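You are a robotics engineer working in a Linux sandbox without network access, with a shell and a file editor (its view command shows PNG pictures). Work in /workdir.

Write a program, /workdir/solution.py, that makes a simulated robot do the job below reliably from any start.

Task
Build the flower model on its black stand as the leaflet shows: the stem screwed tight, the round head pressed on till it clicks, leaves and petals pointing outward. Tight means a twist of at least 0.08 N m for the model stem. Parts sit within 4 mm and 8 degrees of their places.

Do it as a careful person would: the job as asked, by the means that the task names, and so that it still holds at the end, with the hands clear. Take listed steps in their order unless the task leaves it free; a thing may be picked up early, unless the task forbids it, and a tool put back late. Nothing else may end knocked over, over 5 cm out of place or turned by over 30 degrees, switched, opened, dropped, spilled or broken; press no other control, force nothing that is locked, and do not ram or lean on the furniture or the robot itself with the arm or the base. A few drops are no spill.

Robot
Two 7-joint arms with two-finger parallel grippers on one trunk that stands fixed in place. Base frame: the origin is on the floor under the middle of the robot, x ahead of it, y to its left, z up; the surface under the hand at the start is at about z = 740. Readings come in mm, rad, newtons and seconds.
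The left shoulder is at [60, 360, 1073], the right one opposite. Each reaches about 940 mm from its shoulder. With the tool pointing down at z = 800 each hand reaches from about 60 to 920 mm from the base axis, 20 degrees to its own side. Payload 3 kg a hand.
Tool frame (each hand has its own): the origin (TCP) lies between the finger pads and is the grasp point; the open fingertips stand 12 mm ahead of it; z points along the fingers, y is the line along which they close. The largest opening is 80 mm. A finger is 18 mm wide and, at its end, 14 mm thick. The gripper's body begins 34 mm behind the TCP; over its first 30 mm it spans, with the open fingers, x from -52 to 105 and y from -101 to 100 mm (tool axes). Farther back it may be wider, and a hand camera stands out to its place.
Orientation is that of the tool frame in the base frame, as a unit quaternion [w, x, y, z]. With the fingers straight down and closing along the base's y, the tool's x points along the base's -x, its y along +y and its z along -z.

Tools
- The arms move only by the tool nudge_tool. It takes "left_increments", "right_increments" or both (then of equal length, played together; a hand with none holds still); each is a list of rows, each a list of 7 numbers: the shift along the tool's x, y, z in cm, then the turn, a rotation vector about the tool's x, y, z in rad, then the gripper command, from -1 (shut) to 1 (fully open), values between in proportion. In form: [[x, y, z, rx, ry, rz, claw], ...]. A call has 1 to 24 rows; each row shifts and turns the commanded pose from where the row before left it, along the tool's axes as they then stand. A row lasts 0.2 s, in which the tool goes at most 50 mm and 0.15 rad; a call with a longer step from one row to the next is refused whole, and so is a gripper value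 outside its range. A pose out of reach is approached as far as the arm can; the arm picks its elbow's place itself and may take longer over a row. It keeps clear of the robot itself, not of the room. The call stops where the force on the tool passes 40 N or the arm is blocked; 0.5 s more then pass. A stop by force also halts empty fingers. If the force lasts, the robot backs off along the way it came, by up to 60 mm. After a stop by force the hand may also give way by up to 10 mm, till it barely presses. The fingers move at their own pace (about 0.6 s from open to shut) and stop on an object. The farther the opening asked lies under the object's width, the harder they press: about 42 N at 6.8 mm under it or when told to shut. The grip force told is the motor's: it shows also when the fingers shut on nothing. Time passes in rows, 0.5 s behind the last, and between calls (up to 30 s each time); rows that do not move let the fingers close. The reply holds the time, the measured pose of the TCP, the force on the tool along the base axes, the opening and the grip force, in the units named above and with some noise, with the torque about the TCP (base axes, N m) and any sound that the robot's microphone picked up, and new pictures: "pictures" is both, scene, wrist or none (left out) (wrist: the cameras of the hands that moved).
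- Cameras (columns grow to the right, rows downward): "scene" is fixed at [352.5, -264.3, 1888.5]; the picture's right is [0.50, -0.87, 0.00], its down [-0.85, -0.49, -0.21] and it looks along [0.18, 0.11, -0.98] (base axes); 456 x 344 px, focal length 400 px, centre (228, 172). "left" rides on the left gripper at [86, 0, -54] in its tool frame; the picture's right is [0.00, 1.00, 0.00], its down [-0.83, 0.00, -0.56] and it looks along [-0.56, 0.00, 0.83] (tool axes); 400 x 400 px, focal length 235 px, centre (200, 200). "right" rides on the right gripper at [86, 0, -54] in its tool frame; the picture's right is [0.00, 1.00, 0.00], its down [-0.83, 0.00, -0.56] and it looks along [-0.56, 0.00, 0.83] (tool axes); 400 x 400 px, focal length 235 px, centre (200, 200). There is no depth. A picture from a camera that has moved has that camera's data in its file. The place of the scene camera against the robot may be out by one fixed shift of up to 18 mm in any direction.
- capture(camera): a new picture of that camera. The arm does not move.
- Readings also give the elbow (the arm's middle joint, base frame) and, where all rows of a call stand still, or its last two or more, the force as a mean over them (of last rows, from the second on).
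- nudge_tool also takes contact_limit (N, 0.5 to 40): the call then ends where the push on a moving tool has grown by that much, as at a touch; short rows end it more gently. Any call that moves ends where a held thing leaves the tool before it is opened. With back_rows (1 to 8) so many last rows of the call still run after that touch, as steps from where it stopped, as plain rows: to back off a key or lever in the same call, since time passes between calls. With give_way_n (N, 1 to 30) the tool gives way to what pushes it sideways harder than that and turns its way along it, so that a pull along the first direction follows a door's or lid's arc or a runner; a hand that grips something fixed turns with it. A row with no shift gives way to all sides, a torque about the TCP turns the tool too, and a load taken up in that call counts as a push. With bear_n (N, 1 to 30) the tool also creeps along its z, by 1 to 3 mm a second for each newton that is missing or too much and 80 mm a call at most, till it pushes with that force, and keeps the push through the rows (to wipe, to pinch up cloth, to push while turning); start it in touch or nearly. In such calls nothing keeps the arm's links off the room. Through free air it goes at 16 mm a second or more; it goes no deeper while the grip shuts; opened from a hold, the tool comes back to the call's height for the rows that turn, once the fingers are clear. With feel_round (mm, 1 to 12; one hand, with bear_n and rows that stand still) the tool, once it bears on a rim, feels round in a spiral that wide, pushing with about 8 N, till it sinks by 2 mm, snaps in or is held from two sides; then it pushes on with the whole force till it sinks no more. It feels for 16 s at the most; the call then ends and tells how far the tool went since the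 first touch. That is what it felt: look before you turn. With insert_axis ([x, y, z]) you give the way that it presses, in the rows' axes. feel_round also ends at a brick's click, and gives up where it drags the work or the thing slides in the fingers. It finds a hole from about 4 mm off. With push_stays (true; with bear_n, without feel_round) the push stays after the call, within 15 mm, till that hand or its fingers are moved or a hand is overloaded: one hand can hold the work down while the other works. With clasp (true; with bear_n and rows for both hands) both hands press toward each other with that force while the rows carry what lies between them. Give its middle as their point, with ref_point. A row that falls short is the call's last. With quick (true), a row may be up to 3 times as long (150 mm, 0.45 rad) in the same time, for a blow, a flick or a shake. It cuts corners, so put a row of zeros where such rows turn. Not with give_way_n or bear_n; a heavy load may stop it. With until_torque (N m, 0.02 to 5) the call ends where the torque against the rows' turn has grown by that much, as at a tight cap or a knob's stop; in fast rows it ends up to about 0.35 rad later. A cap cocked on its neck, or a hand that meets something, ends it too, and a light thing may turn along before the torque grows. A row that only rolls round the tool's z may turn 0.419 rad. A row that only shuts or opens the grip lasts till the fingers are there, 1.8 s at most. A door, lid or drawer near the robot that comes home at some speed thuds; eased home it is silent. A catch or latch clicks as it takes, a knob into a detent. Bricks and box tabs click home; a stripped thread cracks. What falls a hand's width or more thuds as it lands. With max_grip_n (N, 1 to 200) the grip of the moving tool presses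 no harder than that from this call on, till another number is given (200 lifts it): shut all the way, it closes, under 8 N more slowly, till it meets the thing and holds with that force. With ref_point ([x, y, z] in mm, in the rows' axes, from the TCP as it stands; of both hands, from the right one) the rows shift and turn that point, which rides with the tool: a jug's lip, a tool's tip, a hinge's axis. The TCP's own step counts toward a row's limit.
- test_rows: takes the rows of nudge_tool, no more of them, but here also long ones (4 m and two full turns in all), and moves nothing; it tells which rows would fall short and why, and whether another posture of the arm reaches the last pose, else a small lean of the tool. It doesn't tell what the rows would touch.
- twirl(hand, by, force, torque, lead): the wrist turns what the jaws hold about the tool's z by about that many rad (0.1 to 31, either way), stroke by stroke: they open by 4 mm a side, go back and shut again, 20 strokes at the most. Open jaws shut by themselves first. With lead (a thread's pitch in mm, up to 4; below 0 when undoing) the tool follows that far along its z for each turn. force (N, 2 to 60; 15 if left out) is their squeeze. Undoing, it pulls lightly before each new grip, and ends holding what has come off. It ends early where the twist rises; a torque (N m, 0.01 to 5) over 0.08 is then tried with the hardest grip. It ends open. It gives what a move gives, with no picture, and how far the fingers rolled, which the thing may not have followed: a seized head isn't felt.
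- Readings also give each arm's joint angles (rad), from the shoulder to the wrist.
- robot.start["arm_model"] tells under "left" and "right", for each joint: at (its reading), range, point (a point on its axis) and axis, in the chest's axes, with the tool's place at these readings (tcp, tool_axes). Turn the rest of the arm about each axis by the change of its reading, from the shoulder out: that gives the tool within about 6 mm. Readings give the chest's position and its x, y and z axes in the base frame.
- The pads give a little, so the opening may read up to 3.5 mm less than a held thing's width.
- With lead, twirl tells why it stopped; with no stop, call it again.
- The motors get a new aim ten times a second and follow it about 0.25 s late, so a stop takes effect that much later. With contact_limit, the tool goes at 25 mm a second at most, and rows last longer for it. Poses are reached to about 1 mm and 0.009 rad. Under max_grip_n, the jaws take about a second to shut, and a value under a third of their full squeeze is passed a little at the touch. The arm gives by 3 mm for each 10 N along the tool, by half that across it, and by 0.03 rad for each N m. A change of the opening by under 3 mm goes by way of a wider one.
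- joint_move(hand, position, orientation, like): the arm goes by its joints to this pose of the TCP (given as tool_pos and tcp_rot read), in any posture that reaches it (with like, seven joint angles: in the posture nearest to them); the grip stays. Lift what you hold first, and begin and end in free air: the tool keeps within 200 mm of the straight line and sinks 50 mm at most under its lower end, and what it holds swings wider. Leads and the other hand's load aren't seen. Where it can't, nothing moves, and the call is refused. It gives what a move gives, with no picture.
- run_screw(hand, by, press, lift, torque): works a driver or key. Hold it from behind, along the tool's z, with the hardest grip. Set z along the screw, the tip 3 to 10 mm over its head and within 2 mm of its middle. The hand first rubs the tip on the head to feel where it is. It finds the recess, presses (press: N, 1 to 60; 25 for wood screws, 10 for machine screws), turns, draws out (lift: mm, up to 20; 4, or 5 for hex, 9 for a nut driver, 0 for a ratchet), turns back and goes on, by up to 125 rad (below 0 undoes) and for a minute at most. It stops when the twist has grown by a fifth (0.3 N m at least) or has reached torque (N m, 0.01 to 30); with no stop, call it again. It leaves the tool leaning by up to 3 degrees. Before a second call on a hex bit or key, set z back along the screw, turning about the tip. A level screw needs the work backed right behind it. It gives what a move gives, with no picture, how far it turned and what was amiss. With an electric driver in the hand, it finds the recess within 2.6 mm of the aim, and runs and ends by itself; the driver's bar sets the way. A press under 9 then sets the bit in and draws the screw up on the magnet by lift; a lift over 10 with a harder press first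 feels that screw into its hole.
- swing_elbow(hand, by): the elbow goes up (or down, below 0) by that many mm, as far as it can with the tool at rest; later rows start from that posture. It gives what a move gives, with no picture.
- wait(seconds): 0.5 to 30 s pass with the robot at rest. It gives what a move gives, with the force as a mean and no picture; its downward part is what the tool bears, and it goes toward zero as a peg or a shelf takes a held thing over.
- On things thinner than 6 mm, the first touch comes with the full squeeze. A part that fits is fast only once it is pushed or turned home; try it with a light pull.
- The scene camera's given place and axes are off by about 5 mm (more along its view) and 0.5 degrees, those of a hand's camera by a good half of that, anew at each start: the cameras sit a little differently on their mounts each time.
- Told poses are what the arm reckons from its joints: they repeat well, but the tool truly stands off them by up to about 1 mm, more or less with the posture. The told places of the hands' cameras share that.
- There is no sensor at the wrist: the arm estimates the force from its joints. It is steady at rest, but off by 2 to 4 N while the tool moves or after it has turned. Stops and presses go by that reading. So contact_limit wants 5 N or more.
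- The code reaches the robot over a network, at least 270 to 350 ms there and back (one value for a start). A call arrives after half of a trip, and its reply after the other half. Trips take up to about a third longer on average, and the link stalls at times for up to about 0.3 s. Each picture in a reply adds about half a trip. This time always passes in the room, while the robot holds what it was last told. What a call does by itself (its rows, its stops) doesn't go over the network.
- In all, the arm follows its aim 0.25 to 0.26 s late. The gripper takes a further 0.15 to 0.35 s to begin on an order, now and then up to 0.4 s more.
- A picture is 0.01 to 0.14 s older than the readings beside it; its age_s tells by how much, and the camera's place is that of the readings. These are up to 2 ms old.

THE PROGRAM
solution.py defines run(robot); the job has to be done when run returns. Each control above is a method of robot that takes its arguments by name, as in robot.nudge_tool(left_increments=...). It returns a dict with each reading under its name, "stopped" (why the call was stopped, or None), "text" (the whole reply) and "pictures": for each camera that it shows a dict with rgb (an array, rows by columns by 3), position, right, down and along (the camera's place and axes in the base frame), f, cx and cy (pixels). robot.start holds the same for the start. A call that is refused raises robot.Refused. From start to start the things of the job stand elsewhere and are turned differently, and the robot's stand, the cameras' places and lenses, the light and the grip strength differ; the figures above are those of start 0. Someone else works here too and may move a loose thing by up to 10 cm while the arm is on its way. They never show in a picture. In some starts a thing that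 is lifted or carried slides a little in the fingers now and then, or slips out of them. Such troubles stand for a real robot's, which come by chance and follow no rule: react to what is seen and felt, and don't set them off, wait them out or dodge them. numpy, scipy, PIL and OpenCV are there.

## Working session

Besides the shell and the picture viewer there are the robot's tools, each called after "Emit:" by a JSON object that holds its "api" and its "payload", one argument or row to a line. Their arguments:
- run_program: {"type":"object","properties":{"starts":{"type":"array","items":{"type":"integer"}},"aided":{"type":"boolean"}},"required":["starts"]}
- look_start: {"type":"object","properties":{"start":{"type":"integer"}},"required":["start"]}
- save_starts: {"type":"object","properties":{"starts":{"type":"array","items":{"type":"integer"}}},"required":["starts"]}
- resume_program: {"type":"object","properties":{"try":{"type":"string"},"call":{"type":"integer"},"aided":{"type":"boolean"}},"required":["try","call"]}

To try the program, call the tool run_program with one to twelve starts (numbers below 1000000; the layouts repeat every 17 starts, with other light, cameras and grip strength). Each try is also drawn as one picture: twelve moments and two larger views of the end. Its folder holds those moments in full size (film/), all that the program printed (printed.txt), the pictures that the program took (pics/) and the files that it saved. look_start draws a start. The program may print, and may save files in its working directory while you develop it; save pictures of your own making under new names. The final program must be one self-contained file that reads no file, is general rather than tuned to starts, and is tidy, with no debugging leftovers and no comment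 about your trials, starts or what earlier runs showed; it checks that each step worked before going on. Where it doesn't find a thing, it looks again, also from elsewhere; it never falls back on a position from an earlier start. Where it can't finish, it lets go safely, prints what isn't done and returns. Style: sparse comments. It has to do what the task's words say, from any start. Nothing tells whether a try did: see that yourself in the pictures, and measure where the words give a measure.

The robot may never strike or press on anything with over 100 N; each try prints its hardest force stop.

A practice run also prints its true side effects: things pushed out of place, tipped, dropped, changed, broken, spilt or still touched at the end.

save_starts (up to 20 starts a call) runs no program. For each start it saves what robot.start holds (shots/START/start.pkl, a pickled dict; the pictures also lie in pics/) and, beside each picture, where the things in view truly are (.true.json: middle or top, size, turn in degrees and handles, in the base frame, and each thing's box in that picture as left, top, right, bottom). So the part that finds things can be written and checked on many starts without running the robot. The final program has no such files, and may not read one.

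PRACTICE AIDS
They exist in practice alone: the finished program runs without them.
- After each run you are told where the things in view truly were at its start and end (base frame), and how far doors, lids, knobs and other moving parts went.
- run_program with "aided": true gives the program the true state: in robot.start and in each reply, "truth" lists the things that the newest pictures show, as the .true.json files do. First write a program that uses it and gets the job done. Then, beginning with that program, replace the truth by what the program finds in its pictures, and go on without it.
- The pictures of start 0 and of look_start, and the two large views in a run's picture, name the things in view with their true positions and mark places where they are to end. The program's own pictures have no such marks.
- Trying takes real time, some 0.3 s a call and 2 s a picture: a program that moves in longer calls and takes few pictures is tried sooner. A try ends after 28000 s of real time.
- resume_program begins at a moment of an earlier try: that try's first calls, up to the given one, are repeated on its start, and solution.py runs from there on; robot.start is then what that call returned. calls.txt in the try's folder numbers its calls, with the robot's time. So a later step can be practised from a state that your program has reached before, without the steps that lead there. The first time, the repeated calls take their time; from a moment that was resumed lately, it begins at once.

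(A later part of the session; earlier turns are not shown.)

```bash
cd /workdir && cat src/e_arms.py src/f_robot.py src/g_plan.py
```

```text
# ---------------------------------------------------------------- the arms and the room they need

class Arm:
    """Kinematics of one arm; the left one mirrors the right."""

    UPPER, FORE, WRIST = np.array([82.5, 0, 316]), np.array([-82.5, 0, 384]), np.array([-88.0, 0, 207])
    BALLS = np.array([65, 65, 65, 68, 68, 62, 62, 60, 50, 45, 55, 55, 55, 52, 50.0])

    def __init__(self, hand, start):
        model = start["arm_model"][hand]
        self.shoulder = np.add(model["point"][0], start["chest position"])
        self.low, self.high = np.transpose(model["range"])
        self.side = np.sign(model["axis"][0][2])
        self.signs = np.array([self.side, 1] * 3 + [self.side])

    def forward(self, q):
        """The tool's pose, and the middles of the balls that cover the links."""
        a = q * self.signs
        upper = pose(self.shoulder) @ rz(a[0]) @ ry(a[1]) @ rz(a[2])
        elbow = upper @ pose(self.UPPER) @ ry(a[3])
        fore = elbow @ pose(self.FORE) @ rz(a[4])
        tool = fore @ ry(a[5]) @ pose(self.WRIST) @ rz(a[6])
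        bulge = [(0, y * self.side, z) for y, z in
                 ((0, -324), (0, -254), (0, -184), (45, -124), (75, -64), (75, 0), (0, 0))]
        return tool, np.vstack([carry(upper, np.outer([120, 220, 300], UP)), carry(elbow, [(0, 55, 0), (0, -55, 0)]),
                                carry(fore, bulge), carry(tool, np.outer([-212, -165, -130], UP))])

    def postures(self, T, wall):
        """All sound joint angles for a tool pose, each with a cost."""
        last = np.arange(self.low[6] + 0.1, self.high[6] - 0.1, 0.035) * self.side
        last, branch = np.tile(last, 2), np.repeat([1, -1], len(last))
        R = T[:3, :3] @ Rotation.from_euler("z", -last[:, None]).as_matrix()
        wrist = T[:3, 3] - self.shoulder - R @ self.WRIST
        a, b = norm(self.UPPER), norm(self.FORE)
        bend = (norm(wrist) ** 2 - a * a - b * b) / (2 * a * b)
        q4 = 0.467 + np.arccos(np.clip(bend, -1, 1))
        w4 = self.FORE + Rotation.from_euler("y", -q4[:, None]).apply(self.UPPER)
        w6 = np.einsum("nji,nj->ni", R, wrist)
        lean = w4[:, 2] / np.hypot(w6[:, 0], w6[:, 2])
        ok = (bend < 0.975) & (abs(lean) < 1)
        if not ok.any():
            return np.zeros((0, 7)), np.zeros(0)
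        R, q4, w4, w6, last = R[ok], q4[ok], w4[ok], w6[ok], last[ok]
        q6 = wrap(branch[ok] * np.arccos(lean[ok]) - np.arctan2(w6[:, 0], w6[:, 2]))
        q5 = wrap(np.arctan2(0, w4[:, 0]) - np.arctan2(w6[:, 1], np.cos(q6) * w6[:, 0] + np.sin(q6) * w6[:, 2]))
        R = R @ Rotation.from_euler("YZY", -np.c_[q6, q5, q4]).as_matrix()
        flip = np.where(R[:, 2, 0] < 0, 1, -1)
        q = np.c_[np.arctan2(flip * R[:, 1, 2], flip * R[:, 0, 2]), flip * np.arccos(np.clip(R[:, 2, 2], -1, 1)),
                  np.arctan2(flip * R[:, 2, 1], -flip * R[:, 2, 0]), q4, q5, q6, last] * self.signs
        slack = np.minimum(q - self.low, self.high - q)
        room = wall - (self.shoulder[1] + R[:, 1] @ self.UPPER + 55 * abs(R[:, 1, 1]) + 68)
        cost = (8 * R[:, 2, 1] ** 2 + 0.3 * q[:, 2] ** 2 + 0.25 * q[:, 4] ** 2 + 0.02 * (q[:, 6] + 0.8) ** 2
                + (np.maximum(0.45 - slack, 0) ** 2).sum(1) * 12 + np.maximum(1.2 - q4, 0) ** 2 * 8
                + np.maximum(1 - room / 60, 0) ** 2 * 3)
        ok = (slack.min(1) > 0.1) & (room > 12) & (abs(q[:, 4]) < 2) & (abs(R[:, 2, 1]) < 0.75)
        return q[ok], cost[ok]

    def follow(self, poses, wall, like=None):
        """The best postures for poses passed in one go, and their cost; None if there are none."""
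        options = []
        for T in poses:
            options.append(self.postures(T, wall))
            if not len(options[-1][0]):
                return None
        chain, total = [options[0][0]], options[0][1]
        if like is not None:
            total = total + 50 * norm(chain[0] - like) ** 2
        for q, cost in options[1:]:
            gap = cdist(chain[-1], q)
            chain.append(q[gap.argmin(1)])
            total = total + cost[gap.argmin(1)] + np.where(gap.min(1) > 1.0, np.inf, 0)
        best = np.argmin(total)
        return ([q[best] for q in chain], total[best] / len(poses)) if np.isfinite(total[best]) else None


def boxes(*spans):
    spans = np.array(spans, float).reshape(-1, 3, 2)
    return spans.mean(2), np.ptp(spans, axis=2) / 2


FINGER_BOXES = boxes((-9, 9, 0, 14.5, -6, 12), (-9.5, 9.5, 8, 20, -14, -6), (-10.5, 10.5, 10, 25.5, -36, -14))
PALM_BOXES = boxes((-19, 19, -101, 101, -44, -34), (-30, 30, -103, 103, -160, -44), (-52, -28, -18, 18, -81, -43),
                   (28, 85, -6, 6, -100, -68), (-48, 48, -48, 48, -260, -105))
CAMERA_BOXES = boxes((-18, 18, -12.5, 12.5, -27, 1))
CORNERS = grid([-1, 1], [-1, 1], [-1, 1])


def box_gap(X, middle, half):
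    if not len(X):
        return np.inf
    d = abs(X[:, None] - middle) - half
    return (norm(np.maximum(d, 0)) + np.minimum(d.max(2), 0)).min()


def finger_gap(X, width):
    X = X[norm(X) < 100]
    return box_gap(np.c_[X[:, 0], abs(X[:, 1]) - width / 2, X[:, 2]], *FINGER_BOXES)


def palm_gap(X):
    X = X[(abs(X[:, 0] - 25) < 120) & (abs(X[:, 1]) < 140) & (X[:, 2] < 5)]
    return min(box_gap(X, *PALM_BOXES), box_gap(carry(inv(CAMERA), X), *CAMERA_BOXES))


def hand_corners(width):
    finger, palm, camera = [(middle[:, None] + half[:, None] * CORNERS).reshape(-1, 3)
                            for middle, half in (FINGER_BOXES, PALM_BOXES, CAMERA_BOXES)]
    finger = finger + [0, width / 2, 0]
    return np.vstack([finger, finger * [1, -1, 1], palm, carry(CAMERA, camera)])


def hands_gap(T, width, other_width):
    """The least distance between two hands that hold one part; T is the second in the first's frame."""
    X = np.vstack([carry(T @ P, mesh.cloud(4)[0]) for mesh, P in hand_shapes(other_width)])
    return min(palm_gap(X), finger_gap(X, width), finger_gap(X, other_width))


def arm_gap(one, other):
    """The least distance between two arms, each given as (tool pose, ball middles, opening)."""
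    ends = []
    for tool, balls, width in (one, other):
        X = np.vstack([balls] + [carry(tool @ T, mesh.cloud(18)[0]) for mesh, T in hand_shapes(width)])
        ends.append((X, np.r_[Arm.BALLS, np.full(len(X) - len(balls), 3)]))
    (A, ra), (B, rb) = ends
    return (cdist(A, B) - ra[:, None] - rb).min()


class Room:
    """What a hand must keep clear of: the table, the wall on the left and the given bodies."""

    def __init__(self, bodies, wall):
        self.wall = wall
        X = np.vstack([np.zeros((1, 3))] + [carry(b.T, b.mesh.cloud(3 if b.mesh.radius < 80 else 6)[0])
                                            for b in bodies])
        self.X = X[X[:, 2] > TABLE + 1]
        self.tree = cKDTree(X)

    def hand_gap(self, T, width):
        corners = carry(T, hand_corners(width))
        low = corners[:, 2].min()
        X = carry(inv(T), self.X[self.X[:, 2] > low - 35])
        return min(low - TABLE, self.wall - corners[:, 1].max(), finger_gap(X, width), palm_gap(X), 35)

    def link_gap(self, balls):
        return (np.minimum(self.tree.query(balls, distance_upper_bound=150)[0], self.wall - balls[:, 1])
                - Arm.BALLS).min()

    def body_gap(self, mesh, T):
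        X = carry(T, mesh.cloud(5)[0])
        return min(self.tree.query(X, distance_upper_bound=60)[0].min(), self.wall - X[:, 1].max(), 60)


# ---------------------------------------------------------------- driving the robot

class Trouble(Exception):
    """A step did not work; it may be tried again."""


class Driver:
    """Keeps the readings and what is known of the room, and moves the arms through it."""

    def __init__(self, robot):
        self.robot = robot
        self.arms = {h: Arm(h, robot.start) for h in HANDS}
        self.lenses = {h: Lens() for h in HANDS}
        self.tools, self.widths, self.joints, self.forces = {}, {}, {}, {}
        self.read(robot.start)
        self.openings = dict(self.widths)
        self.fixtures, self.loose, self.built, self.held = [], [], [], {}
        self.wall = self.arms["left"].shoulder[1] + 145

    def read(self, reply):
        self.reply = reply
        for h in HANDS:
            R = Rotation.from_quat(np.roll(reply[h + "_tcp_rot"], -1)).as_matrix()
            self.tools[h] = pose(reply[h + "_tool_pos"], R)
            self.widths[h] = reply[h + "_gripper_width"]
            self.joints[h] = np.array(reply[h + "_joint angles"])
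            self.forces[h] = np.array(reply[h + "_ft_force"])

    def call(self, control, **arguments):
        self.read(getattr(self.robot, control)(**arguments))
        return not self.reply["stopped"]

    def view(self, hand):
        picture = self.robot.capture(camera=hand)["pictures"][hand]
        return View(picture, self.lenses[hand], self.tools, self.widths, hand)

    def line(self, hand, T, step=30.0, rest=0, **options):
        """Moves the tool straight to T; False if the move was stopped."""
        start = self.tools[hand]
        length, angle = apart(start, T)
        n = max(int(np.ceil(max(length / step, angle / 0.12))), 1)
        marks = [blend(start, T, i / n) for i in range(n + 1)] + [T] * rest
        claw = float(np.clip(self.openings[hand] / 40 - 1, -1, 1))
        rows = [np.round(untwist(inv(a) @ b) / [10, 10, 10, 1, 1, 1], 6).tolist() + [claw]
                for a, b in zip(marks, marks[1:])]
        return all(self.call("nudge_tool", **{hand + "_increments": rows[i:i + 24]}, **options)
                   for i in range(0, len(rows), 24))

    def stay(self, hand, **options):
        return self.line(hand, self.tools[hand], **options)

    def jaws(self, hand, opening, **options):
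        self.openings[hand] = opening
        return self.stay(hand, **options)

    def swing(self, hand, q):
        T = self.arms[hand].forward(q)[0]
        quaternion = np.roll(Rotation.from_matrix(T[:3, :3]).as_quat(), 1)
        return self.call("joint_move", hand=hand, position=T[:3, 3].tolist(),
                         orientation=quaternion.tolist(), like=q.tolist())

    def things(self):
        return self.fixtures + self.built + self.loose

    def room(self, *without):
        return Room([b for b in self.things() if b not in without], self.wall)

    def limb(self, hand, q=None):
        return *self.arms[hand].forward(self.joints[hand] if q is None else q), self.widths[hand]

    def gap(self, hand, q, room):
        """How far an arm in a posture, with what it holds, is from the room and the other arm."""
        tool, balls, width = limb = self.limb(hand, q)
        gaps = [room.hand_gap(tool, width), room.link_gap(balls), arm_gap(limb, self.limb(OTHER[hand])) - 15]
        if hand in self.held:
            gaps.append(room.body_gap(self.held[hand].mesh, tool @ self.held[hand].T))
        return min(gaps)

    def home(self, hand):
        arm = self.arms[hand]
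        return arm.follow([pose((340, arm.shoulder[1] - 40, TABLE + 330)) @ DOWN], self.wall)[0][0]

    def routes(self, hand, goal):
        """Clear chains of postures to a goal, the shortest first."""
        arm, room = self.arms[hand], self.room()
        gap = lru_cache(None)(lambda q: self.gap(hand, np.array(q), room))

        @lru_cache(None)
        def clear(a, b):
            need = max(min(gap(a), gap(b), 22) - 3, min(gap(starts[0][0]) - 1, 2))
            steps = np.linspace(a, b, int(norm(np.subtract(a, b) * [1, 1, 1, 1, 0.5, 0.5, 0.3]) / 0.06) + 3)[1:]
            return all(gap(tuple(q)) >= need for q in [*steps[::4], *steps])

        def raised(q):
            chains = [[tuple(q)]]
            for back, up in ((0, 70), (20, 150), (90, 90), (100, 230)):
                found = arm.follow([shift(-back, 0, up) @ arm.forward(q)[0]], self.wall, q)
                chains += [[tuple(q), tuple(found[0][0])]] if found else []
            return chains

        starts = raised(self.joints[hand])
        ways = [a + via + b[::-1] for a in starts for b in raised(goal) for via in ([], [tuple(self.home(hand))])]
        for way in sorted(ways, key=lambda w: norm(np.diff(w, axis=0)).sum() + 0.4 * len(w)):
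            if all(clear(a, b) for a, b in zip(way, way[1:])):
                yield np.array(way[1:])

    def go(self, hand, goal, ask_way=True):
        """Takes an arm to a posture; the other arm makes way if it must."""
        if norm(goal - self.joints[hand]) < 0.02:
            return
        refused = 0
        for way in self.routes(hand, goal):
            for i, q in enumerate(way):
                try:
                    if not self.swing(hand, q):
                        raise Trouble(f"the {hand} arm was stopped: {self.reply['stopped']}")
                except self.robot.Refused:
                    refused += 1
                    break
            else:
                return
            if i or refused > 5:
                break
        if not ask_way:
            raise Trouble(f"the {hand} arm finds no way")
        self.park(OTHER[hand])
        self.go(hand, goal, False)

    def park(self, hand):
        self.go(hand, self.home(hand), False)


# ---------------------------------------------------------------- choosing grips

Grip = namedtuple("Grip", "T width cost final")
Stop = namedtuple("Stop", "cost hand grip T q what")

ENTRY = {"leaf": 12, "stem": 13, "sepal": 30, "head": 14, "pod": 24, "petal": 12, "stamen": 11, "stigma": 11}
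HOVER = 60


@lru_cache(None)
def grips(kind):
    """Tool poses in a part's frame, the best first; a final grip serves for fitting the part."""
    flips, across = (0, 180), (60, 75, 90, 105, 120)
    families = {  # height on the part, how far ahead of the TCP, width, leans, turns, cost, final
        "leaf": [(19, 3.5, 19.4, range(-50, 31, 10), flips, 0, True), (24, 3.5, 19.4, range(-60, 31, 10), flips, 1, True),
                 (-6, 6, 18, range(-200, -89, 20), flips, 2, False)],
        "petal": [(20, 3.5, 13.4, range(-40, 31, 10), flips, 0, True), (24, 3.5, 13.4, range(-60, 31, 10), flips, 0.5, True),
                  (26, 3.5, 13.4, range(-5, 16, 5), flips, 1.2, True), (-6, 6, 12, range(-200, -89, 20), flips, 2, False)],
        "stem": [(74, 3.5, 18, [0], [0], 0, True), (36, 3.5, 18, (45, *across, 135), flips, 1, False)],
        "sepal": [(16.5, 3.5, 26, [0], range(0, 72, 18), 0, True)],
        "head": [(12, 3.5, 13.8, [0], range(0, 72, 18), 0, True), (15, 3.5, 13.8, [20], flips, 1, True)],
        "pod": [(20, 3.5, 26.8, [0, 20, 40, 55], flips, 0, True), (29, 3.5, 26.8, [0], [0], 2, True),
                (9, 3.5, 26.8, (90, 120, 150, 180), flips, 2, False)],
        "stamen": [(58, 3.5, 12, [0, 20], flips, 0, True), (24, 8, 5.2, across, flips, 2, False)],
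        "stigma": [(45, 3.5, 17.8, [0, 20], flips, 0, True), (17, 7, 6.8, (*across, 86), flips, 1, False)],
    }
    found = []
    for z, ahead, width, leans, turns, cost, final in families[kind]:
        for lean, turn in grid(leans, turns) * DEG:
            T = shift(z=z) @ ry(lean) @ rz(turn) @ DOWN @ shift(z=-ahead)
            X = carry(inv(T), SHAPES[kind].cloud(2)[0])
            if palm_gap(X) > 2 and finger_gap(X, width) > -0.5:
                found.append(Grip(T, width, cost + final * lean ** 2, final))
    return sorted(found, key=lambda g: g.cost)


def spins(kind):
    """The turns about its axis that leave a part looking the same."""
    return [rz(a * DEG) for a in range(0, 360, 18 if kind in ROUND else 360 if kind in BLADED else 72)]


def levelled(part):
    """A round part's pose, turned about its axis till its y is level."""
    return part.T @ rz(np.arctan2(part.T[2, 1], part.T[2, 0])) if part.kind in ROUND else part.T


def tightness(gap):
    return np.inf if gap < 0.7 else 2.5 / min(gap, 8) - 2.5 / 8


class Planner:
    """Finds where to take a part, where to pass it from hand to hand if need be, and where to fit it."""

    def __init__(self, driver, kind):
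        self.arms, self.wall, self.kind = driver.arms, driver.wall, kind
        self.room, self.room_without = driver.room(), lru_cache(None)(driver.room)

    def best(self, hand, grip, places, price):
        """The cheapest stop over places (what, pose) and the part's spins."""
        options, best = [], Stop(np.inf, *[None] * 5)
        for what, place in places:
            for S in spins(self.kind):
                T = place @ S @ grip.T
                lean = tilt_of(T @ DOWN)
                costs = self.arms[hand].postures(T, self.wall)[1] if lean < 1.15 else []
                if len(costs):
                    options.append((costs.min(), lean ** 2, T, what))
        for least, lean, T, what in sorted(options, key=lambda o: o[0] + o[1]):
            if least + lean >= best.cost:
                break
            gap, path = price(grip, T, what)
            found = gap > 0 and self.arms[hand].follow(path, self.wall)
            if found and self.room.link_gap(self.arms[hand].forward(found[0][1])[1]) > 5:
                cost = found[1] + lean + tightness(gap)
                best = min(best, Stop(cost, hand, grip, T, found[0][0], what), key=lambda s: s.cost)
        return best

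    def taking(self, grip, T, part):
        room, opening = self.room_without(part), grip.width + 10
        gap = min(room.hand_gap(T @ shift(z=-d), opening) for d in (0, 20, HOVER))
        own = min(finger_gap(carry(inv(grip.T @ shift(z=-d)), part.mesh.cloud(3)[0]), opening) for d in (12, 24, 36))
        return min(gap, 2 * own), [T @ shift(z=-HOVER), T, shift(z=50) @ T]

    def fitting(self, grip, T, seat):
        above = shift(z=ENTRY[self.kind] + 45) @ T
        path = [above, T, T @ shift(z=-45)]
        return min(self.room.hand_gap(P, grip.width + 7) for P in path + [shift(z=20) @ T]), path

    def passing(self, giver, given, taken):
        """Stops for both hands at which one takes the part from the other in mid air."""
        taker, best = OTHER[giver], (np.inf, None, None)
        part = SHAPES[self.kind].cloud(3)[0]
        if min(finger_gap(carry(inv(g.T @ shift(z=-d)), part), g.width + 10) for g in (given, taken) for d in (15, 30)) < 2:
            return best
        for S in [np.eye(4)] + [rz(np.pi)] * (self.kind in ROUND):
            A, B = given.T, S @ taken.T
            if A[:3, 2] @ B[:3, 2] > 0.35 or hands_gap(inv(A) @ B, given.width, taken.width) < 3:
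                continue
            y = unit(A[:3, 2] - B[:3, 2]) * (1 if giver == "right" else -1)
            z = -unit(A[:3, 2] + B[:3, 2] + 1e-3 * A[:3, 0])
            for x, side, height, yaw, pitch in grid([400, 540], [0, -200], [230, 330], [0, -0.6, 0.6], [0, -0.6]):
                H = shift(x, side, TABLE + height) @ rz(yaw) @ ry(pitch) @ pose(R=np.array([np.cross(y, z), y, z]))
                stops = []
                for hand, grip, T in ((giver, given, H @ A), (taker, taken, H @ B)):
                    found = self.arms[hand].follow([T, T @ shift(z=-HOVER)], self.wall)
                    if found:
                        stops.append(Stop(found[1], hand, grip, T, found[0][hand == taker], found[0][0]))
                cost = sum(s.cost for s in stops) + height / 500
                if len(stops) == 2 and cost < best[0]:
                    limbs = [self.arms[s.hand].forward(s.what) for s in stops]
                    gaps = [min(self.room.hand_gap(T, 40), self.room.link_gap(balls)) for T, balls in limbs]
                    links = (cdist(limbs[0][1], limbs[1][1]) - Arm.BALLS - Arm.BALLS[:, None]).min()
                    if min(*gaps, links, self.room.body_gap(SHAPES[self.kind], H)) > 30:
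                        best = cost, *stops
        return best

    def plan(self, parts, seats):
        """The stops from taking one of the parts to fitting it in one of the seats, or None."""
        all_grips = grips(self.kind)
        holds = [(hand, i) for i in range(len(all_grips)) for hand in HANDS]
        lying, seats = [(part, levelled(part)) for part in parts], list(enumerate(seats))
        take = lru_cache(None)(lambda hand, i: self.best(hand, all_grips[i], lying, self.taking))
        put = lru_cache(None)(lambda hand, i: self.best(hand, all_grips[i], seats * all_grips[i].final, self.fitting))
        give = lru_cache(None)(lambda hand, i, j: self.passing(hand, all_grips[i], all_grips[j]))
        order = count()
        queue = [(all_grips[i].cost, next(order), [(hand, i)], [], False) for hand, i in holds]
        reached = set()
        while queue:
            cost, _, chain, stops, priced = heappop(queue)
            if not chain:
                return stops
            hand, i = chain[-1]
            if (hand, i) in reached:
                continue
            if not priced:
                extra, *more = give(*chain[-2], i) if stops else (take(hand, i).cost, take(hand, i))
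                following = [(cost + extra, chain, stops + more, True)]
            else:
                reached.add((hand, i))
                following = [(cost + put(hand, i).cost, [], stops + [put(hand, i)], True)]
                following += [(cost + 4 + grip.cost, chain + [(OTHER[hand], j)], stops, False)
                              for j, grip in enumerate(all_grips) if len(chain) < 3 and grip.final != all_grips[i].final]
            for cost, *rest in following:
                if np.isfinite(cost):
                    heappush(queue, (cost, next(order), *rest))
        return None
```

```bash
cd /workdir && cat src/h_survey.py src/i_build.py; for f in dev/lib.py dev/rec.py dev/dry.py dev/n.sh dev/v.py dev/c.py dev/tab.py tmp/run_dev.py tmp/run_survey.py; do echo "#### $f"; cat $f; done
```

```text
# ---------------------------------------------------------------- looking round

NEEDED = {"leaf": 2, "stem": 1, "sepal": 1, "head": 1, "pod": 1, "petal": 5, "stamen": 5, "stigma": 1}


class Surveyor(Driver):
    """Finds the things on the table and how the cameras sit on the hands."""

    def look(self, hand, T):
        """A view from a tool pose; none if the arm cannot get there."""
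        found = self.arms[hand].follow([T], self.wall)
        if not found or found[1] > 2.5 or self.room().hand_gap(T, 80) < 25:
            return []
        try:
            self.go(hand, found[0][0])
        except Trouble:
            return []
        return [self.view(hand)]

    def sweep(self, turn=0):
        """Views of the whole table; each turn looks from other places."""
        views, ahead, rise = [], (0, -70, 50)[turn % 3], (0, 30, 70)[turn % 3]
        for hand, inner, outer in (("left", 30, 280), ("right", -210, -480)):
            for x, y, dip in ((420, inner, 74), (600, inner, 64), (510, (inner + outer) / 2, 70),
                              (600, outer, 64), (420, outer, 74)):
                views += self.look(hand, sight((x + ahead, y - rise, TABLE + 330 + rise), 0, dip * DEG))
        return views

    def circle(self, hand, middle):
        """Views of a point from several sides."""
        views = []
        for heading in np.array([-135, -75, 75, 135]) * DEG:
            along = (rz(heading) @ ry(56 * DEG))[:3, 0]
            views += self.look(hand, sight(middle - 240 * along, heading, 56 * DEG))
        self.park(hand)
        return views

    def survey(self):
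        views = [View(self.robot.start["pictures"][h], self.lenses[h], self.tools, self.widths, h) for h in HANDS]
        for turn in range(3):
            views += self.sweep(turn)
            for hand in HANDS:
                self.lenses[hand].balance([v for v in views if v.hand == hand])
            self.fixtures = find_leaflet(views)
            self.built = find_slabs(views, ["stand"], self.fixtures)
            if self.built and self.fixtures:
                break
        if not self.built:
            raise Trouble("the stand was not found")
        self.wall = find_wall(views)
        self.fixtures += find_slabs(views, ["board", "rack"], self.fixtures)
        slabs = {b: FLAT for b in self.things() if b.kind in SLABS}
        fit(slabs, views, self.things(), (6, 4, 3), 0.3, self.lenses.values())
        self.loose = find_parts(views, self.things())
        note(self, "first")
        for hand in HANDS:
            handy = np.array([500, self.arms[hand].shoulder[1] / 2 - 80, TABLE])
            nearest = min((b.middle() for b in self.built + self.loose), key=lambda X: norm(X - handy))
            views += self.circle(hand, (handy + nearest) / 2)
        free = slabs | {part: spread(4, 5) for part in self.loose}
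        fit(free, views, self.things(), (6, 4, 2), 0.3, self.lenses.values())
        note(self, "calibrated")


# ---------------------------------------------------------------- building

STEPS = [  # part, what it goes on, its seats there
    ("leaf", "stand", LEAF_SLOTS),
    ("stem", "stand", [shift(z=22)]),
    ("sepal", "stem", [shift(z=78) @ rz(FIFTH / 2)]),
    ("head", "stem", [shift(z=125)]),
    ("pod", "head", [shift()]),
    ("petal", "head", PETAL_SLOTS),
    ("stamen", "head", STAMEN_HOLES),
    ("stigma", "pod", [shift(z=40)]),
]


class Builder(Surveyor):
    def member(self, kind):
        return next(b for b in self.built if b.kind == kind)

    def must(self, hand, T, **options):
        if not self.line(hand, T, **options):
            raise Trouble(f"the {hand} hand was stopped: {self.reply['stopped']}")

    def holding(self, hand, grip):
        if not -4.5 < self.widths[hand] - grip.width < 3:
            raise Trouble(f"the {hand} hand does not hold the part")

    def take(self, stop):
        hand, part, grip = stop.hand, stop.what, stop.grip
        hold, views = inv(part.T) @ stop.T, []
        self.go(hand, stop.q)
        for back in (20, 0):
            views.append(self.view(hand))
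            was = part.T
            fit({part: spread(2, 2, hold)}, views, self.things(), (9, 5, 3, 2), 0.1)
            note(self, "look", part.match, part.seen, untwist(inv(was @ hold) @ part.T @ hold) * [1, 1, 1, 57, 57, 57])
            if part.match < 0.5:
                raise Trouble(f"the {part.kind} is not where it was")
            self.openings[hand] = grip.width + 10
            self.must(hand, part.T @ hold @ shift(z=-back), step=20)
        note(self, "at grip", untwist(inv(part.T @ hold) @ self.tools[hand]) * [1, 1, 1, 57, 57, 57])
        self.jaws(hand, 0, max_grip_n=200)
        note(self, "shut", self.widths[hand], self.reply[hand + "_grip_force"], self.forces[hand])
        self.holding(hand, grip)
        self.loose.remove(part)
        self.held[hand] = Body(part.kind, inv(grip.T), hand=hand)
        self.must(hand, shift(z=50) @ self.tools[hand], step=10)
        self.holding(hand, grip)

    def hand_over(self, given, taken):
        giver, taker = given.hand, taken.hand
        part, hold = self.held[giver], given.grip.T @ inv(given.T) @ taken.T
        self.go(giver, given.q)
        self.go(taker, taken.q, False)
        views = [self.view(giver)]
        for back in (20, 0):
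            views.append(self.view(taker))
            fit({part: spread(2, 4, inv(part.T))}, views, (), (9, 5, 3, 2), [1.5, 0.1, 0.1][:len(views)])
            note(self, "pass look", part.match, part.seen, untwist(part.T @ given.grip.T) * [1, 1, 1, 57, 57, 57])
            self.openings[taker] = taken.grip.width + 10
            self.must(taker, part.at(self.tools) @ hold @ shift(z=-back), step=20)
        self.jaws(taker, 0, max_grip_n=200)
        note(self, "pass shut", self.widths, self.forces)
        self.holding(taker, taken.grip)
        self.jaws(giver, given.grip.width + 10)
        self.held = {taker: Body(part.kind, inv(taken.grip.T), hand=taker)}
        self.must(giver, self.tools[giver] @ shift(z=-HOVER))
        self.jaws(giver, 80)
        self.holding(taker, taken.grip)

    def watch(self, stop, base, place):
        """Puts the free hand where its camera sees the seat from another side."""
        hand, free = stop.hand, OTHER[stop.hand]
        part, room, middle = self.held[hand], self.room(), place[:3, 3] + 10 * UP
        T = shift(z=ENTRY[part.kind] + 4) @ stop.T
        ray = unit(middle - (T @ CAMERA)[:3, 3])
        passed = self.arms[hand].follow([self.tools[hand], stop.T, stop.T @ shift(z=-45)], self.wall, self.joints[hand])
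        limbs = [self.limb(hand, q) for q in passed[0]]

        def worth(q):
            limb = self.limb(free, q)
            if min(room.hand_gap(limb[0], 80), room.link_gap(limb[1]), *[arm_gap(limb, l) - 15 for l in limbs]) < 25:
                return 0
            view = View(self.robot.start["pictures"][free], self.lenses[free], {hand: T, free: limb[0]}, self.widths, free)
            drawn = [Drawn(b, view) for b in [part] + self.built + view.hands()]
            shown = []
            for d in (drawn[0], drawn[1 + self.built.index(base)]):
                uv = d.outline(view, [o for o in drawn if o is not d], 3)[2]
                shown.append(np.exp(-norm(uv - view.project(middle)) / 40).sum())
            return norm(np.cross(ray, unit(middle - view.camera()[:3, 3]))) * np.sqrt(np.tanh(np.divide(shown, 15)).prod())

        options = [(1.25 * worth(self.joints[free]), self.joints[free])]
        for heading, dip, far in grid(np.arange(-150, 151, 30) * DEG, [28 * DEG, 42 * DEG], [230, 290]):
            eye = middle - far * (rz(heading) @ ry(dip))[:3, 0]
            found = self.arms[free].follow([sight(eye, heading, dip + 4 * DEG)], self.wall)
            if found:
                options.append((worth(found[0][0]) - 0.08 * found[1], found[0][0]))
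        value, q = max(options, key=lambda o: o[0])
        note(self, "watch", value, options[0][0])
        self.go(free, q, False)

    def mount(self, stop, base, seat):
        hand = stop.hand
        part, entry = self.held[hand], ENTRY[self.held[hand].kind]
        seat = inv(base.T) @ stop.T @ inv(stop.grip.T)

        def aim(height):
            return base.T @ seat @ shift(z=height) @ inv(part.T)

        def off():
            return untwist(inv(base.T @ seat) @ part.at(self.tools)) * [1, 1, 1, 57, 57, 57]

        def measure():
            views = [self.view(hand), self.view(OTHER[hand])]
            was = base.T
            fit({part: spread(1.5, 4, inv(part.T)), base: spread(2, [0.3, 0.3, 2])}, views, self.things(), (8, 5, 3, 2), [0, 1.5])
            for b in self.built:
                b.T = b.T if b is base else base.T @ inv(was) @ b.T
            note(self, "measure", list(np.ravel(list(part.tally.values())).tolist()), list(np.ravel(list(base.tally.values())).tolist()), "off", off(), "grip", untwist(part.T @ stop.grip.T) * [1, 1, 1, 57, 57, 57])

        self.go(hand, stop.q)
        self.watch(stop, base, base.T @ seat)
        for height in (entry + 5, entry + 1.5):
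            self.holding(hand, stop.grip)
            measure()
            self.must(hand, aim(height), step=20)
            note(self, "moved", off())
        axis = (-part.T[:3, 2]).tolist()
        self.line(hand, aim(-1), step=3, contact_limit=6)
        note(self, "down", off(), self.forces[hand], self.reply["text"][-300:] if DEBUG else "")
        for force in FORCES[part.kind]:
            self.stay(hand, rest=7, bear_n=force, insert_axis=axis)
            note(self, "bear", force, off(), self.forces[hand], brief(self.reply))
        measure()
        if part.kind == "stem":
            for _ in range(3):
                self.call("twirl", hand=hand, by=20, force=25, torque=0.12, lead=2)
                note(self, "twirl", off(), self.reply["text"])
                if "twist" in self.reply["text"]:
                    break
        else:
            self.line(hand, shift(z=FORCES[part.kind][-1] * 0.3 + 1) @ self.tools[hand], rest=3)
            note(self, "pull", off(), self.forces[hand], brief(self.reply))
            self.stay(hand, rest=7, bear_n=FORCES[part.kind][-1], insert_axis=axis)
        self.jaws(hand, stop.grip.width + 7)
        del self.held[hand]
        placed = Body(part.kind, base.T @ seat)
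        if part.kind in ROUND + ("head",):
            placed.T = pose(placed.T[:3, 3], base.T)
        self.built.append(placed)
        self.must(hand, self.tools[hand] @ shift(z=-45), step=15)
        self.jaws(hand, 80)
        views, was, b0 = [self.view(hand), self.view(OTHER[hand])], inv(base.T) @ placed.T, base.T
        fit({placed: spread(3, 4), base: spread(2, [0.3, 0.3, 2])}, views, self.things(), (8, 5, 3, 2), [0, 1.5])
        note(self, "placed", placed.match, base.match, untwist(inv(base.T @ was) @ placed.T) * [1, 1, 1, 57, 57, 57], "base", untwist(inv(b0) @ base.T) * [1, 1, 1, 57, 57, 57])

    def build(self):
        for kind, on, seats in STEPS:
            while True:
                base = self.member(on)
                free = [base.T @ seat for seat in seats
                        if not any(b.kind == kind and apart(b.T, base.T @ seat)[0] < 14 for b in self.built)]
                if not free:
                    break
                stops = Planner(self, kind).plan([b for b in self.loose if b.kind == kind], free)
                if not stops:
                    raise Trouble("no plan")
                note(self, "PLAN", kind, [(s.hand, round(float(s.cost), 1), round(tilt_of(s.T @ DOWN) / DEG)) for s in stops])
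                self.take(stops[0])
                for given, taken in zip(stops[1:-1:2], stops[2:-1:2]):
                    self.hand_over(given, taken)
                self.mount(stops[-1], base, free[stops[-1].what])


#### dev/lib.py
import sys; sys.path.insert(0,'/workdir/dev')
from u import *
for f in sorted('src/'+x for x in os.listdir('/workdir/src') if x.endswith('.py')):
    exec(compile(open('/workdir/'+f).read(),f,'exec'))
def tools_of(r):
    return {h:pose(r[h+'_tool_pos'],Rotation.from_quat(np.roll(r[h+'_tcp_rot'],-1)).as_matrix()) for h in HANDS},{h:r[h+'_gripper_width'] for h in HANDS}
def overlay(view,bodies,others=(),size=400,centre=None,rad=None,reach=2,gam=.65,plainonly=False):
    b=bodies[0]; c=carry(b.at(view.tools),b.mesh.middle) if centre is None else centre
    Xc=carry(inv(view.camera()),c); uv=view.pixels(Xc); k=size/2/((rad or b.mesh.radius*1.05)*view.f/Xc[2])
    M=np.array([[-k,0,size/2+k*uv[0]],[0,-k,size/2+k*uv[1]]])
    im=cv2.warpAffine((255*(view.raw/255.)**gam).astype(np.uint8),M,(size,size),flags=cv2.INTER_CUBIC)
    if plainonly: return im
    D={x:Drawn(x,view) for x in list(bodies)+[o for o in others if o not in bodies]+view.hands()}
    for x in bodies:
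        e,t,p,n,col=D[x].outline(view,[d for y,d in D.items() if y is not x],2.0)
        if not len(e): continue
        off,pl=find_edges(view.rgb(),p,n,col,reach)
        for q,o,w in zip(p@M[:,:2].T+M[:,2],off,pl):
            cv2.circle(im,tuple((q*16).astype(int).tolist()),16,(0,0,255) if w<.3 else (0,255,255) if abs(o)<.5 else (255,255,0) if abs(o)<1 else (255,0,0),-1,cv2.LINE_AA,4)
    return im
def balance0(raws):
    X=np.log(np.vstack([r[10:260:4,::4].reshape(-1,3) for r in raws])+1.0)
    c=X[:,[0,2]]-X[:,1:2]
    ok=(norm(c)<0.35)&(X[:,1]>np.percentile(X[:,1],35))
    return np.float32(130/np.exp(np.median(X[ok],0)))
def logviews(run):
    L=pickle.load(open(f'/workdir/runs/{run}/log.pkl','rb')); lens={h:Lens() for h in HANDS+('scene',)}; V=[]
    for i,(n,k,r) in enumerate(L):
        if isinstance(r,str): continue
        if 'left_tool_pos' in r: tw=tools_of(r)
        for c,p in (r.get('pictures') or {}).items():
            if c in HANDS: v=View(p,lens[c],*tw,c); v.i=i; V.append(v)
    for h in HANDS: lens[h].gain=balance0([v.raw for v in V if v.hand==h][:6])
    return L,V,lens
NAMES={'model stand':'stand','model leaf':'leaf','sepal ring':'sepal','seed pod':'pod','model petal':'petal','model stamen':'stamen','model stigma':'stigma','model stem':'stem','flower head':'head'}
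def desc(b): return '%s(%.0f,%.0f,%.0f y%.0f t%.0f m%.2f/%d)'%(b.kind,*b.middle(),yaw_of(b.T)/DEG,tilt_of(b.T)/DEG,b.match,len(b.tally))
def drawall(v,B,k=1.0):
    im=cv2.resize(np.clip(v.rgb()*1.3,0,255).astype(np.uint8),None,fx=k,fy=k,interpolation=cv2.INTER_CUBIC)
    H=[Drawn(b,v) for b in v.hands()]
    for b in B:
        for q in Drawn(b,v).outline(v,H,3)[2]: cv2.circle(im,tuple((((q+.5)*k-.5)*16).astype(int).tolist()),10,(0,255,255),-1,cv2.LINE_AA,4)
    return im[::-1,::-1]
def errs(B,truth):
    o=[]
    for t in truth:
        k=NAMES.get(t['name']); c=[b for b in B if b.kind==k]
        if c: b=min(c,key=lambda b:norm(b.middle()-t['centre'])); o.append('%s %.0f %.0f %.0f'%(k,*(b.middle()-t['centre'])))
    return ' | '.join(o)
exec(open('/workdir/dev/rec.py').read())
class NoRobot:
    class Refused(Exception): pass
    def __init__(s,start): s.start=start; s.log=[0]; s.states=[]
def offline(run,text='calibrated',cls=None,n=None):
    L=pickle.load(open(f'/workdir/runs/{run}/log.pkl','rb')); S=pickle.load(open(f'/workdir/runs/{run}/states.pkl','rb'))
    m,_,st=[s for s in S if s[0]<=n][-1] if n else [s for s in S if s[1].startswith(text)][0]
    d=(cls or Surveyor)(NoRobot(L[0][2])); restore(d,st); d.V={}; d.L=L
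    for i,(nm,k,r) in enumerate(L):
        if isinstance(r,str): continue
        if 'left_tool_pos' in r:
            tw=tools_of(r)
            if i<=m: d.read(r)
        for c,p in (r.get('pictures') or {}).items():
            if c in HANDS: d.V[i if i else -HANDS.index(c)]=View(p,d.lenses[c],*tw,c)
    return d
#### dev/rec.py
import pickle, time, traceback
np.set_printoptions(precision=2, suppress=True, linewidth=200)
class Rec:
    def __init__(s, robot):
        s._r = robot; s.start = robot.start; s.Refused = robot.Refused; s.log = [('start', {}, robot.start)]; s.states = []
    def __getattr__(s, name):
        def f(**k):
            try: r = getattr(s._r, name)(**k)
            except s.Refused as e:
                s.log.append((name, k, str(e))); print('REFUSED', len(s.log) - 1, name, e); raise
            s.log.append((name, k, r))
            if r.get('stopped'): print('   STOP', len(s.log) - 1, r['stopped'][:150])
            for key in r:
                if 'sound' in key or 'heard' in key: print('   SOUND', len(s.log) - 1, key, r[key])
            return r
        return f
    def save(s): pickle.dump(s.log, open('log.pkl', 'wb')); pickle.dump(s.states, open('states.pkl', 'wb'))
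def state_of(d):
    f=lambda L:[(b.kind,b.T.tolist(),b.hand) for b in L]
    return dict(fixtures=f(d.fixtures),loose=f(d.loose),built=f(d.built),held=f(d.held.values()),wall=float(d.wall),openings={h:float(x) for h,x in d.openings.items()},lenses={h:(l.gain.tolist(),l.T.tolist()) for h,l in d.lenses.items()})
def restore(d,S):
    f=lambda L:[Body(k,np.array(T),hand=h) for k,T,h in L]
    d.fixtures,d.loose,d.built=f(S['fixtures']),f(S['loose']),f(S['built']); d.held={b.hand:b for b in f(S['held'])}; d.wall=S['wall']; d.openings=dict(S['openings'])
    for h,(g,T) in S['lenses'].items(): d.lenses[h].gain=np.float32(g); d.lenses[h].T=np.array(T)
def note(d,*what):
    n=len(d.robot.log)-1; text=' '.join('%.2f'%w if isinstance(w,(float,np.floating)) else str(w) for w in what)
    d.robot.states.append((n,text,state_of(d)))
    with open('notes.txt','a') as f: f.write('%d %.0fs %s\n'%(n,d.reply['time'],text))
DEBUG=False
FORCES={k:(6,12) for k in NEEDED}; FORCES['head']=(6,12,20,28); FORCES['stem']=FORCES['sepal']=(5,)
def brief(r):
    return ' / '.join(l for l in r['text'].split('\n') if not l.startswith(('left_','right_','time','chest')))[:300]
#### dev/dry.py
import sys; sys.path.insert(0,'dev')
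from lib import *
def dry(run):
    d=offline(run,cls=Builder); out=[]
    for kind,on,seats in STEPS:
        free=[d.member(on).T@s for s in seats]
        while free:
            t=time.time(); st=Planner(d,kind).plan([b for b in d.loose if b.kind==kind],free)
            if not st: out.append('%s NO PLAN %.0fs'%(kind,time.time()-t)); d.built.append(Body(kind,free.pop())); continue
            out.append('%s %s %.0fs'%(kind,','.join('%s%.1f/%d'%(s.hand[0],s.cost,tilt_of(s.T@DOWN)/DEG) for s in st),time.time()-t))
            d.loose.remove(st[0].what); d.built.append(Body(kind,free.pop(st[-1].what)))
    print(run,' | '.join(out))
if __name__=='__main__':
    print({k:len(grips(k)) for k in NEEDED})
    for r in sys.argv[1:]: dry(r)
#### dev/n.sh
#!/bin/bash
# n.sh run from to
grep -v '^left_\|^right_\|^chest\|^time' /workdir/runs/$1/notes.txt | sed 's/  */ /g; s/\[ /[/g; s/\(left\|right\) joints allow[^]]*]//' | awk -v a=${2:-0} -v b=${3:-9999} '$1+0>=a && $1+0<=b' | cut -c1-230
#### dev/v.py
# v.py run call...  : views at these calls with the bodies as last noted
import sys; sys.path.insert(0,'/workdir/dev')
from lib import *
run=sys.argv[1]; ims=[]; lab=[]; plain='-p' in sys.argv; k=1.0
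args=[a for a in sys.argv[2:] if a!='-p']
d=offline(run,n=99999); S=pickle.load(open(f'/workdir/runs/{run}/states.pkl','rb'))
ns=[n for a in args for n in d.V if int(a.split(':')[0])<=n<=int(a.split(':')[-1])]
k=2.0 if len(ns)<=2 else 1.33 if len(ns)<=3 else 1.0
for n in ns:
    restore(d,([s for s in S if s[0]>=n] or S[-1:])[0][2])
    ims.append(drawall(d.V[n],[] if plain else d.built+d.loose+list(d.held.values()),k)); lab.append('%d %s'%(n,d.V[n].hand))
mont(ims,min(4,len(ims)),'/workdir/tmp/a.png',lab)
#### dev/c.py
# c.py run from to : calls with pose and force
import sys; sys.path.insert(0,'/workdir/dev')
from lib import *
L=pickle.load(open(f'/workdir/runs/{sys.argv[1]}/log.pkl','rb'))
for a in sys.argv[2:]:
  for i in range(int(a.split(':')[0]),min(len(L),int(a.split(':')[-1])+1)):
    n,k,r=L[i]
    if n in('capture','start'): continue
    if isinstance(r,str): print(i,n,'REFUSED',r); continue
    h=k.get('hand') or ('left' if 'left_increments' in k else 'right'); rows=np.array(k.get(h+'_increments',[[0]*7]))
    print(i,n[:5],h[0],rows[:,:3].sum(0)*10,'c%.0f'%(rows[-1,6]*40+40),{x:y for x,y in k.items() if not isinstance(y,(list,str))},r[h+'_tool_pos'],'F',r[h+'_ft_force'],'M',r[h+'_moment'][2],'w',r[h+'_gripper_width'],r.get('heard',''),(r['stopped'] or '')[-200:][:90])
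#### dev/tab.py
import json, collections
R=collections.defaultdict(list)
for s in range(17):
    T=json.load(open(f'shots/{s}/pics/000_scene.true.json'))['things']
    for t in T:
        extra={k:v for k,v in t.items() if k not in('name','centre','size','yaw','tilt','foot_top_z','box')}
        R[(t['name'],tuple(t['size']))].append(f"{s}:{[int(x) for x in t['centre']]} y{int(t['yaw'])} t{t['tilt']}"+(str(extra) if extra else ''))
for k,v in R.items():
    if k[0]=='model stamen': v=v[::5]
    print(k,len(v)); print('  ','; '.join(v).replace(', ',','))
#### tmp/run_dev.py
def run(robot):
    robot=Rec(robot); d=Builder(robot)
    try: d.survey(); d.build()
    except Exception: print(traceback.format_exc()[-700:])
    robot.save()
#### tmp/run_survey.py
def run(robot):
    robot=Rec(robot); d=Surveyor(robot)
    try: d.survey()
    except Exception: traceback.print_exc()
    robot.save(); print({k:sum(b.kind==k for b in d.loose)-n for k,n in NEEDED.items() if sum(b.kind==k for b in d.loose)!=n})
```

```bash
cd /workdir && ls runs/007_start32 runs/007_start32/film | head -40; python dev/tab.py | cut -c1-1200; cat dev/u.py
```

```text
runs/007_start32:
calls.txt
film
film.png
log.pkl
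notes.txt
pics
printed.txt
solution.py
states.pkl

runs/007_start32/film:
00_0s.png
01_23s.png
02_55s.png
03_82s.png
04_111s.png
05_134s.png
06_170s.png
07_265s.png
08_329s.png
09_408s.png
10_481s.png
11_586s.png
('model stand', (170.0, 120.0, 35.0)) 17
   0:[609,-90,757] y-90 t0; 1:[577,-83,757] y-68 t0; 2:[782,-17,757] y0 t0; 3:[608,-135,757] y-97 t0; 4:[695,-12,757] y-174 t0; 5:[638,-133,757] y94 t0; 6:[783,-168,757] y2 t0; 7:[583,-72,757] y-101 t0; 8:[593,-31,757] y96 t0; 9:[576,-54,757] y69 t0; 10:[642,-124,757] y-94 t0; 11:[666,-120,757] y14 t0; 12:[591,-52,757] y-95 t0; 13:[628,-57,757] y-180 t0; 14:[519,-47,757] y30 t0; 15:[592,-58,757] y6 t0; 16:[521,-20,757] y6 t0
('model leaf', (106.0, 54.0, 57.0)) 34
   0:[736,378,743] y-97 t28; 0:[566,341,751] y-77 t19; 1:[803,341,743] y-110 t28; 1:[750,215,771] y0 t5; 2:[846,369,743] y69 t28; 2:[838,116,743] y94 t28; 3:[741,335,743] y-178 t28; 3:[680,71,743] y-84 t28; 4:[819,327,743] y-26 t28; 4:[440,-57,743] y159 t28; 5:[780,329,743] y-31 t28; 5:[772,-64,743] y-99 t28; 6:[465,137,743] y-93 t28; 6:[859,163,743] y89 t28; 7:[738,378,743] y-70 t28; 7:[842,222,743] y34 t28; 8:[606,384,751] y-83 t19; 8:[652,-172,743] y3 t28; 9:[734,376,743] y-87 t28; 9:[699,210,751] y172 t19; 10:[809,352,743] y113 t28; 10:[721,203,771] y2 t5; 11:[805,253,743] y165 t28; 11:[515,68,743] y-31 t28; 12:[751,413,743] y22 t28; 12:[696,235,751] y125 t19; 13:[876,360,743] y-114 t28; 13:[783,21,743] y78 t28; 14:[709,358,743] y-92 t28; 14:[329,23,743] y121 t28; 15:[454,157,743] y-67 t28; 15:[596,408,743] y137 t28; 16:[839,249,743] y18 t28; 16:[692,133,745] y-102 t49
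('sepal ring', (99.0, 104.0, 16.0)) 17
   0:[717,-401,766] y0 t0; 1:[764,-289,765] y28 t24; 2:[853,-360,766] y148 t0; 3:[751,-347,750] y137 t11; 4:[716,-297,766] y40 t0; 5:[700,-408,766] y87 t0; 6:[829,-322,756] y170 t21; 7:[684,-274,762] y65 t24; 8:[701,-460,766] y175 t0; 9:[722,-275,759] y40 t17; 10:[453,-165,748] y170 t0; 11:[719,-347,766] y-69 t0; 12:[604,-346,766] y122 t0; 13:[825,-150,761] y-163 t24; 14:[761,-339,752] y107 t11; 15:[726,-319,759] y-103 t20; 16:[734,-386,752] y66 t13
('seed pod', (27.0, 27.0, 40.0)) 17
   0:[612,-492,778] y-27 t0; 1:[708,-180,760] y118 t0; 2:[531,-193,760] y154 t0; 3:[662,-560,760] y-133 t0; 4:[824,-263,760] y177 t0; 5:[640,-534,760] y-109 t0; 6:[723,-548,778] y171 t0; 7:[541,-237,760] y178 t0; 8:[730,-316,760] y93 t0; 9:[753,-173,760] y-3 t0; 10:[726,-419,760] y-95 t0; 11:[540,-548,760] y61 t0; 12:[752,-377,760] y127 t0; 13:[702,-198,778] y88 t0; 14:[477,-274,760] y-55 t0; 15:[686,-466,778] y-17 t0; 16:[720,-233,760] y2 t0
('model petal', (91.0, 57.0, 73.0)) 84
   0:[387,90,744] y80 t38; 0:[774,-15,744] y-91 t38; 0:[452,-41,744] y-129 t38; 0:[515,95,753] y53 t28; 0:[771,66,744] y177 t38; 1:[476,395,744] y19 t38; 1:[623,245,780] y0 t5; 1:[733,27,744] y-103 t38; 1:[477,130,744] y26 t38; 1:[825,-13,744] y101 t38; 2:[574,269,753] y-27 t28; 2:[505,-40,744] y-22 t38; 2:[574,406,744] y73 t38; 2:[646,128,753] y-5 t28; 2:[738,-138,744] y0 t38; 3:[622,395,744] y-126 t38; 3:[817,166,744] y-163 t38; 3:[463,164,753] y5 t28; 3:[436,-126,744] y46 t38; 3:[440,18,744] y-176 t38; 4:[571,333,753] y-92 t28; 4:[623,245,780] y0 t5; 4:[411,67,744] y107 t38; 4:[795,139,744] y-54 t38; 4:[801,-149,744] y-91 t38; 5:[592,433,744] y-102 t38; 5:[687,84,744] y-151 t44; 5:[382,149,744] y-74 t38; 5:[789,197,744] y89 t38; 5:[440,-98,744] y106 t38; 6:[857,316,744] y-83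 t38; 6:[790,1,744] y-85 t38; 6:[606,-121,744] y-75 t38; 6:[539,325,744] y-117 t38; 6:[485,-24,744] y-133 t38; 7:[578,286,780] y2 t5; 7:[396,47,744] y154 t38; 7:[548,209,753] y-6 t28; 7:[734,-28,744] y119 t38; 8:[379,168,744] y-159 t38; 8:[514,284,753] y68 t28; 8:[427,40,744] y45 t38; 8:[882,258,744] y132 t38; 8:[729,85,744] y-57 t38; 9:[383,378,744] y-1 t38; 9:[545,442,744] y-92 t38; 9:[443,0,744] y-94 t38; 
('model stamen', (12.0, 12.0, 80.0)) 17
   0:[591,-245,787] y-100 t0; 1:[587,-277,787] y-83 t0; 2:[693,-302,787] y-95 t0; 3:[529,-280,787] y-90 t0; 4:[577,-281,787] y-92 t0; 5:[607,-268,787] y-95 t0; 6:[632,-324,787] y-77 t0; 7:[504,-279,787] y-89 t0; 8:[529,-280,787] y-90 t0; 9:[536,-281,787] y-90 t0; 10:[530,-280,787] y-90 t0; 11:[594,-299,787] y-79 t0; 12:[482,-310,787] y-79 t0; 13:[642,-162,787] y-94 t0; 14:[553,-296,787] y-92 t0; 15:[537,-286,787] y-87 t0; 16:[530,-280,787] y-90 t0
('model stigma', (18.0, 18.0, 64.0)) 17
   0:[685,-567,748] y-61 t86; 1:[486,-327,748] y38 t86; 2:[445,-228,748] y42 t86; 3:[457,-245,748] y14 t86; 4:[458,-325,748] y-98 t86; 5:[387,-479,748] y96 t86; 6:[563,-208,748] y-92 t86; 7:[634,-575,748] y62 t86; 8:[445,-299,748] y52 t86; 9:[481,-530,748] y4 t86; 10:[382,-286,748] y3 t86; 11:[355,-515,748] y134 t86; 12:[618,-196,748] y-106 t86; 13:[753,-611,748] y44 t86; 14:[687,-208,748] y131 t86; 15:[379,-436,748] y7 t86; 16:[792,-553,748] y-90 t86
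('model stem', (28.0, 28.0, 108.0)) 1
   7:[576,-356,812] y27 t0
import pickle, json, numpy as np, cv2, glob, os
from PIL import Image
np.set_printoptions(precision=2,suppress=True,linewidth=160)
def loadpic(path):
    p=json.load(open(path.replace('.png','.json')))
    p={k:(np.array(v,float) if isinstance(v,list) else v) for k,v in p.items()}
    p['rgb']=np.array(Image.open(path).convert('RGB')); return p
def ray(p,u,v):
    d=p['along']+p['right']*(u-p['cx'])/p['f']+p['down']*(v-p['cy'])/p['f']; return d/np.linalg.norm(d)
def onz(p,u,v,z):
    d=ray(p,u,v); return p['position']+d*(z-p['position'][2])/d[2]
def proj(p,X):
    d=np.asarray(X,float)-p['position']; z=d@p['along']
    return np.stack([p['cx']+p['f']*(d@p['right'])/z,p['cy']+p['f']*(d@p['down'])/z],-1)
def tri(obs):
    A=np.zeros((3,3));b=np.zeros(3)
    for p,u,v in obs:
        d=ray(p,u,v);M=np.eye(3)-np.outer(d,d);A+=M;b+=M@p['position']
    return np.linalg.solve(A,b)
def start(s): return pickle.load(open(f'/workdir/shots/{s}/start.pkl','rb'))
def mont(ims,cols,out,labels=None):
    h=max(i.shape[0] for i in ims);w=max(i.shape[1] for i in ims)
    rows=(len(ims)+cols-1)//cols
    M=np.zeros((rows*h,cols*w,3),np.uint8)
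    for k,i in enumerate(ims):
        i=np.ascontiguousarray(i)
        if i.ndim==2: i=np.dstack([i]*3)
        i=i.copy()
        if labels: cv2.putText(i,str(labels[k]),(3,14),0,0.5,(255,255,0),1,cv2.LINE_AA)
        M[k//cols*h:k//cols*h+i.shape[0],k%cols*w:k%cols*w+i.shape[1]]=i
    Image.fromarray(M).save(out)
```

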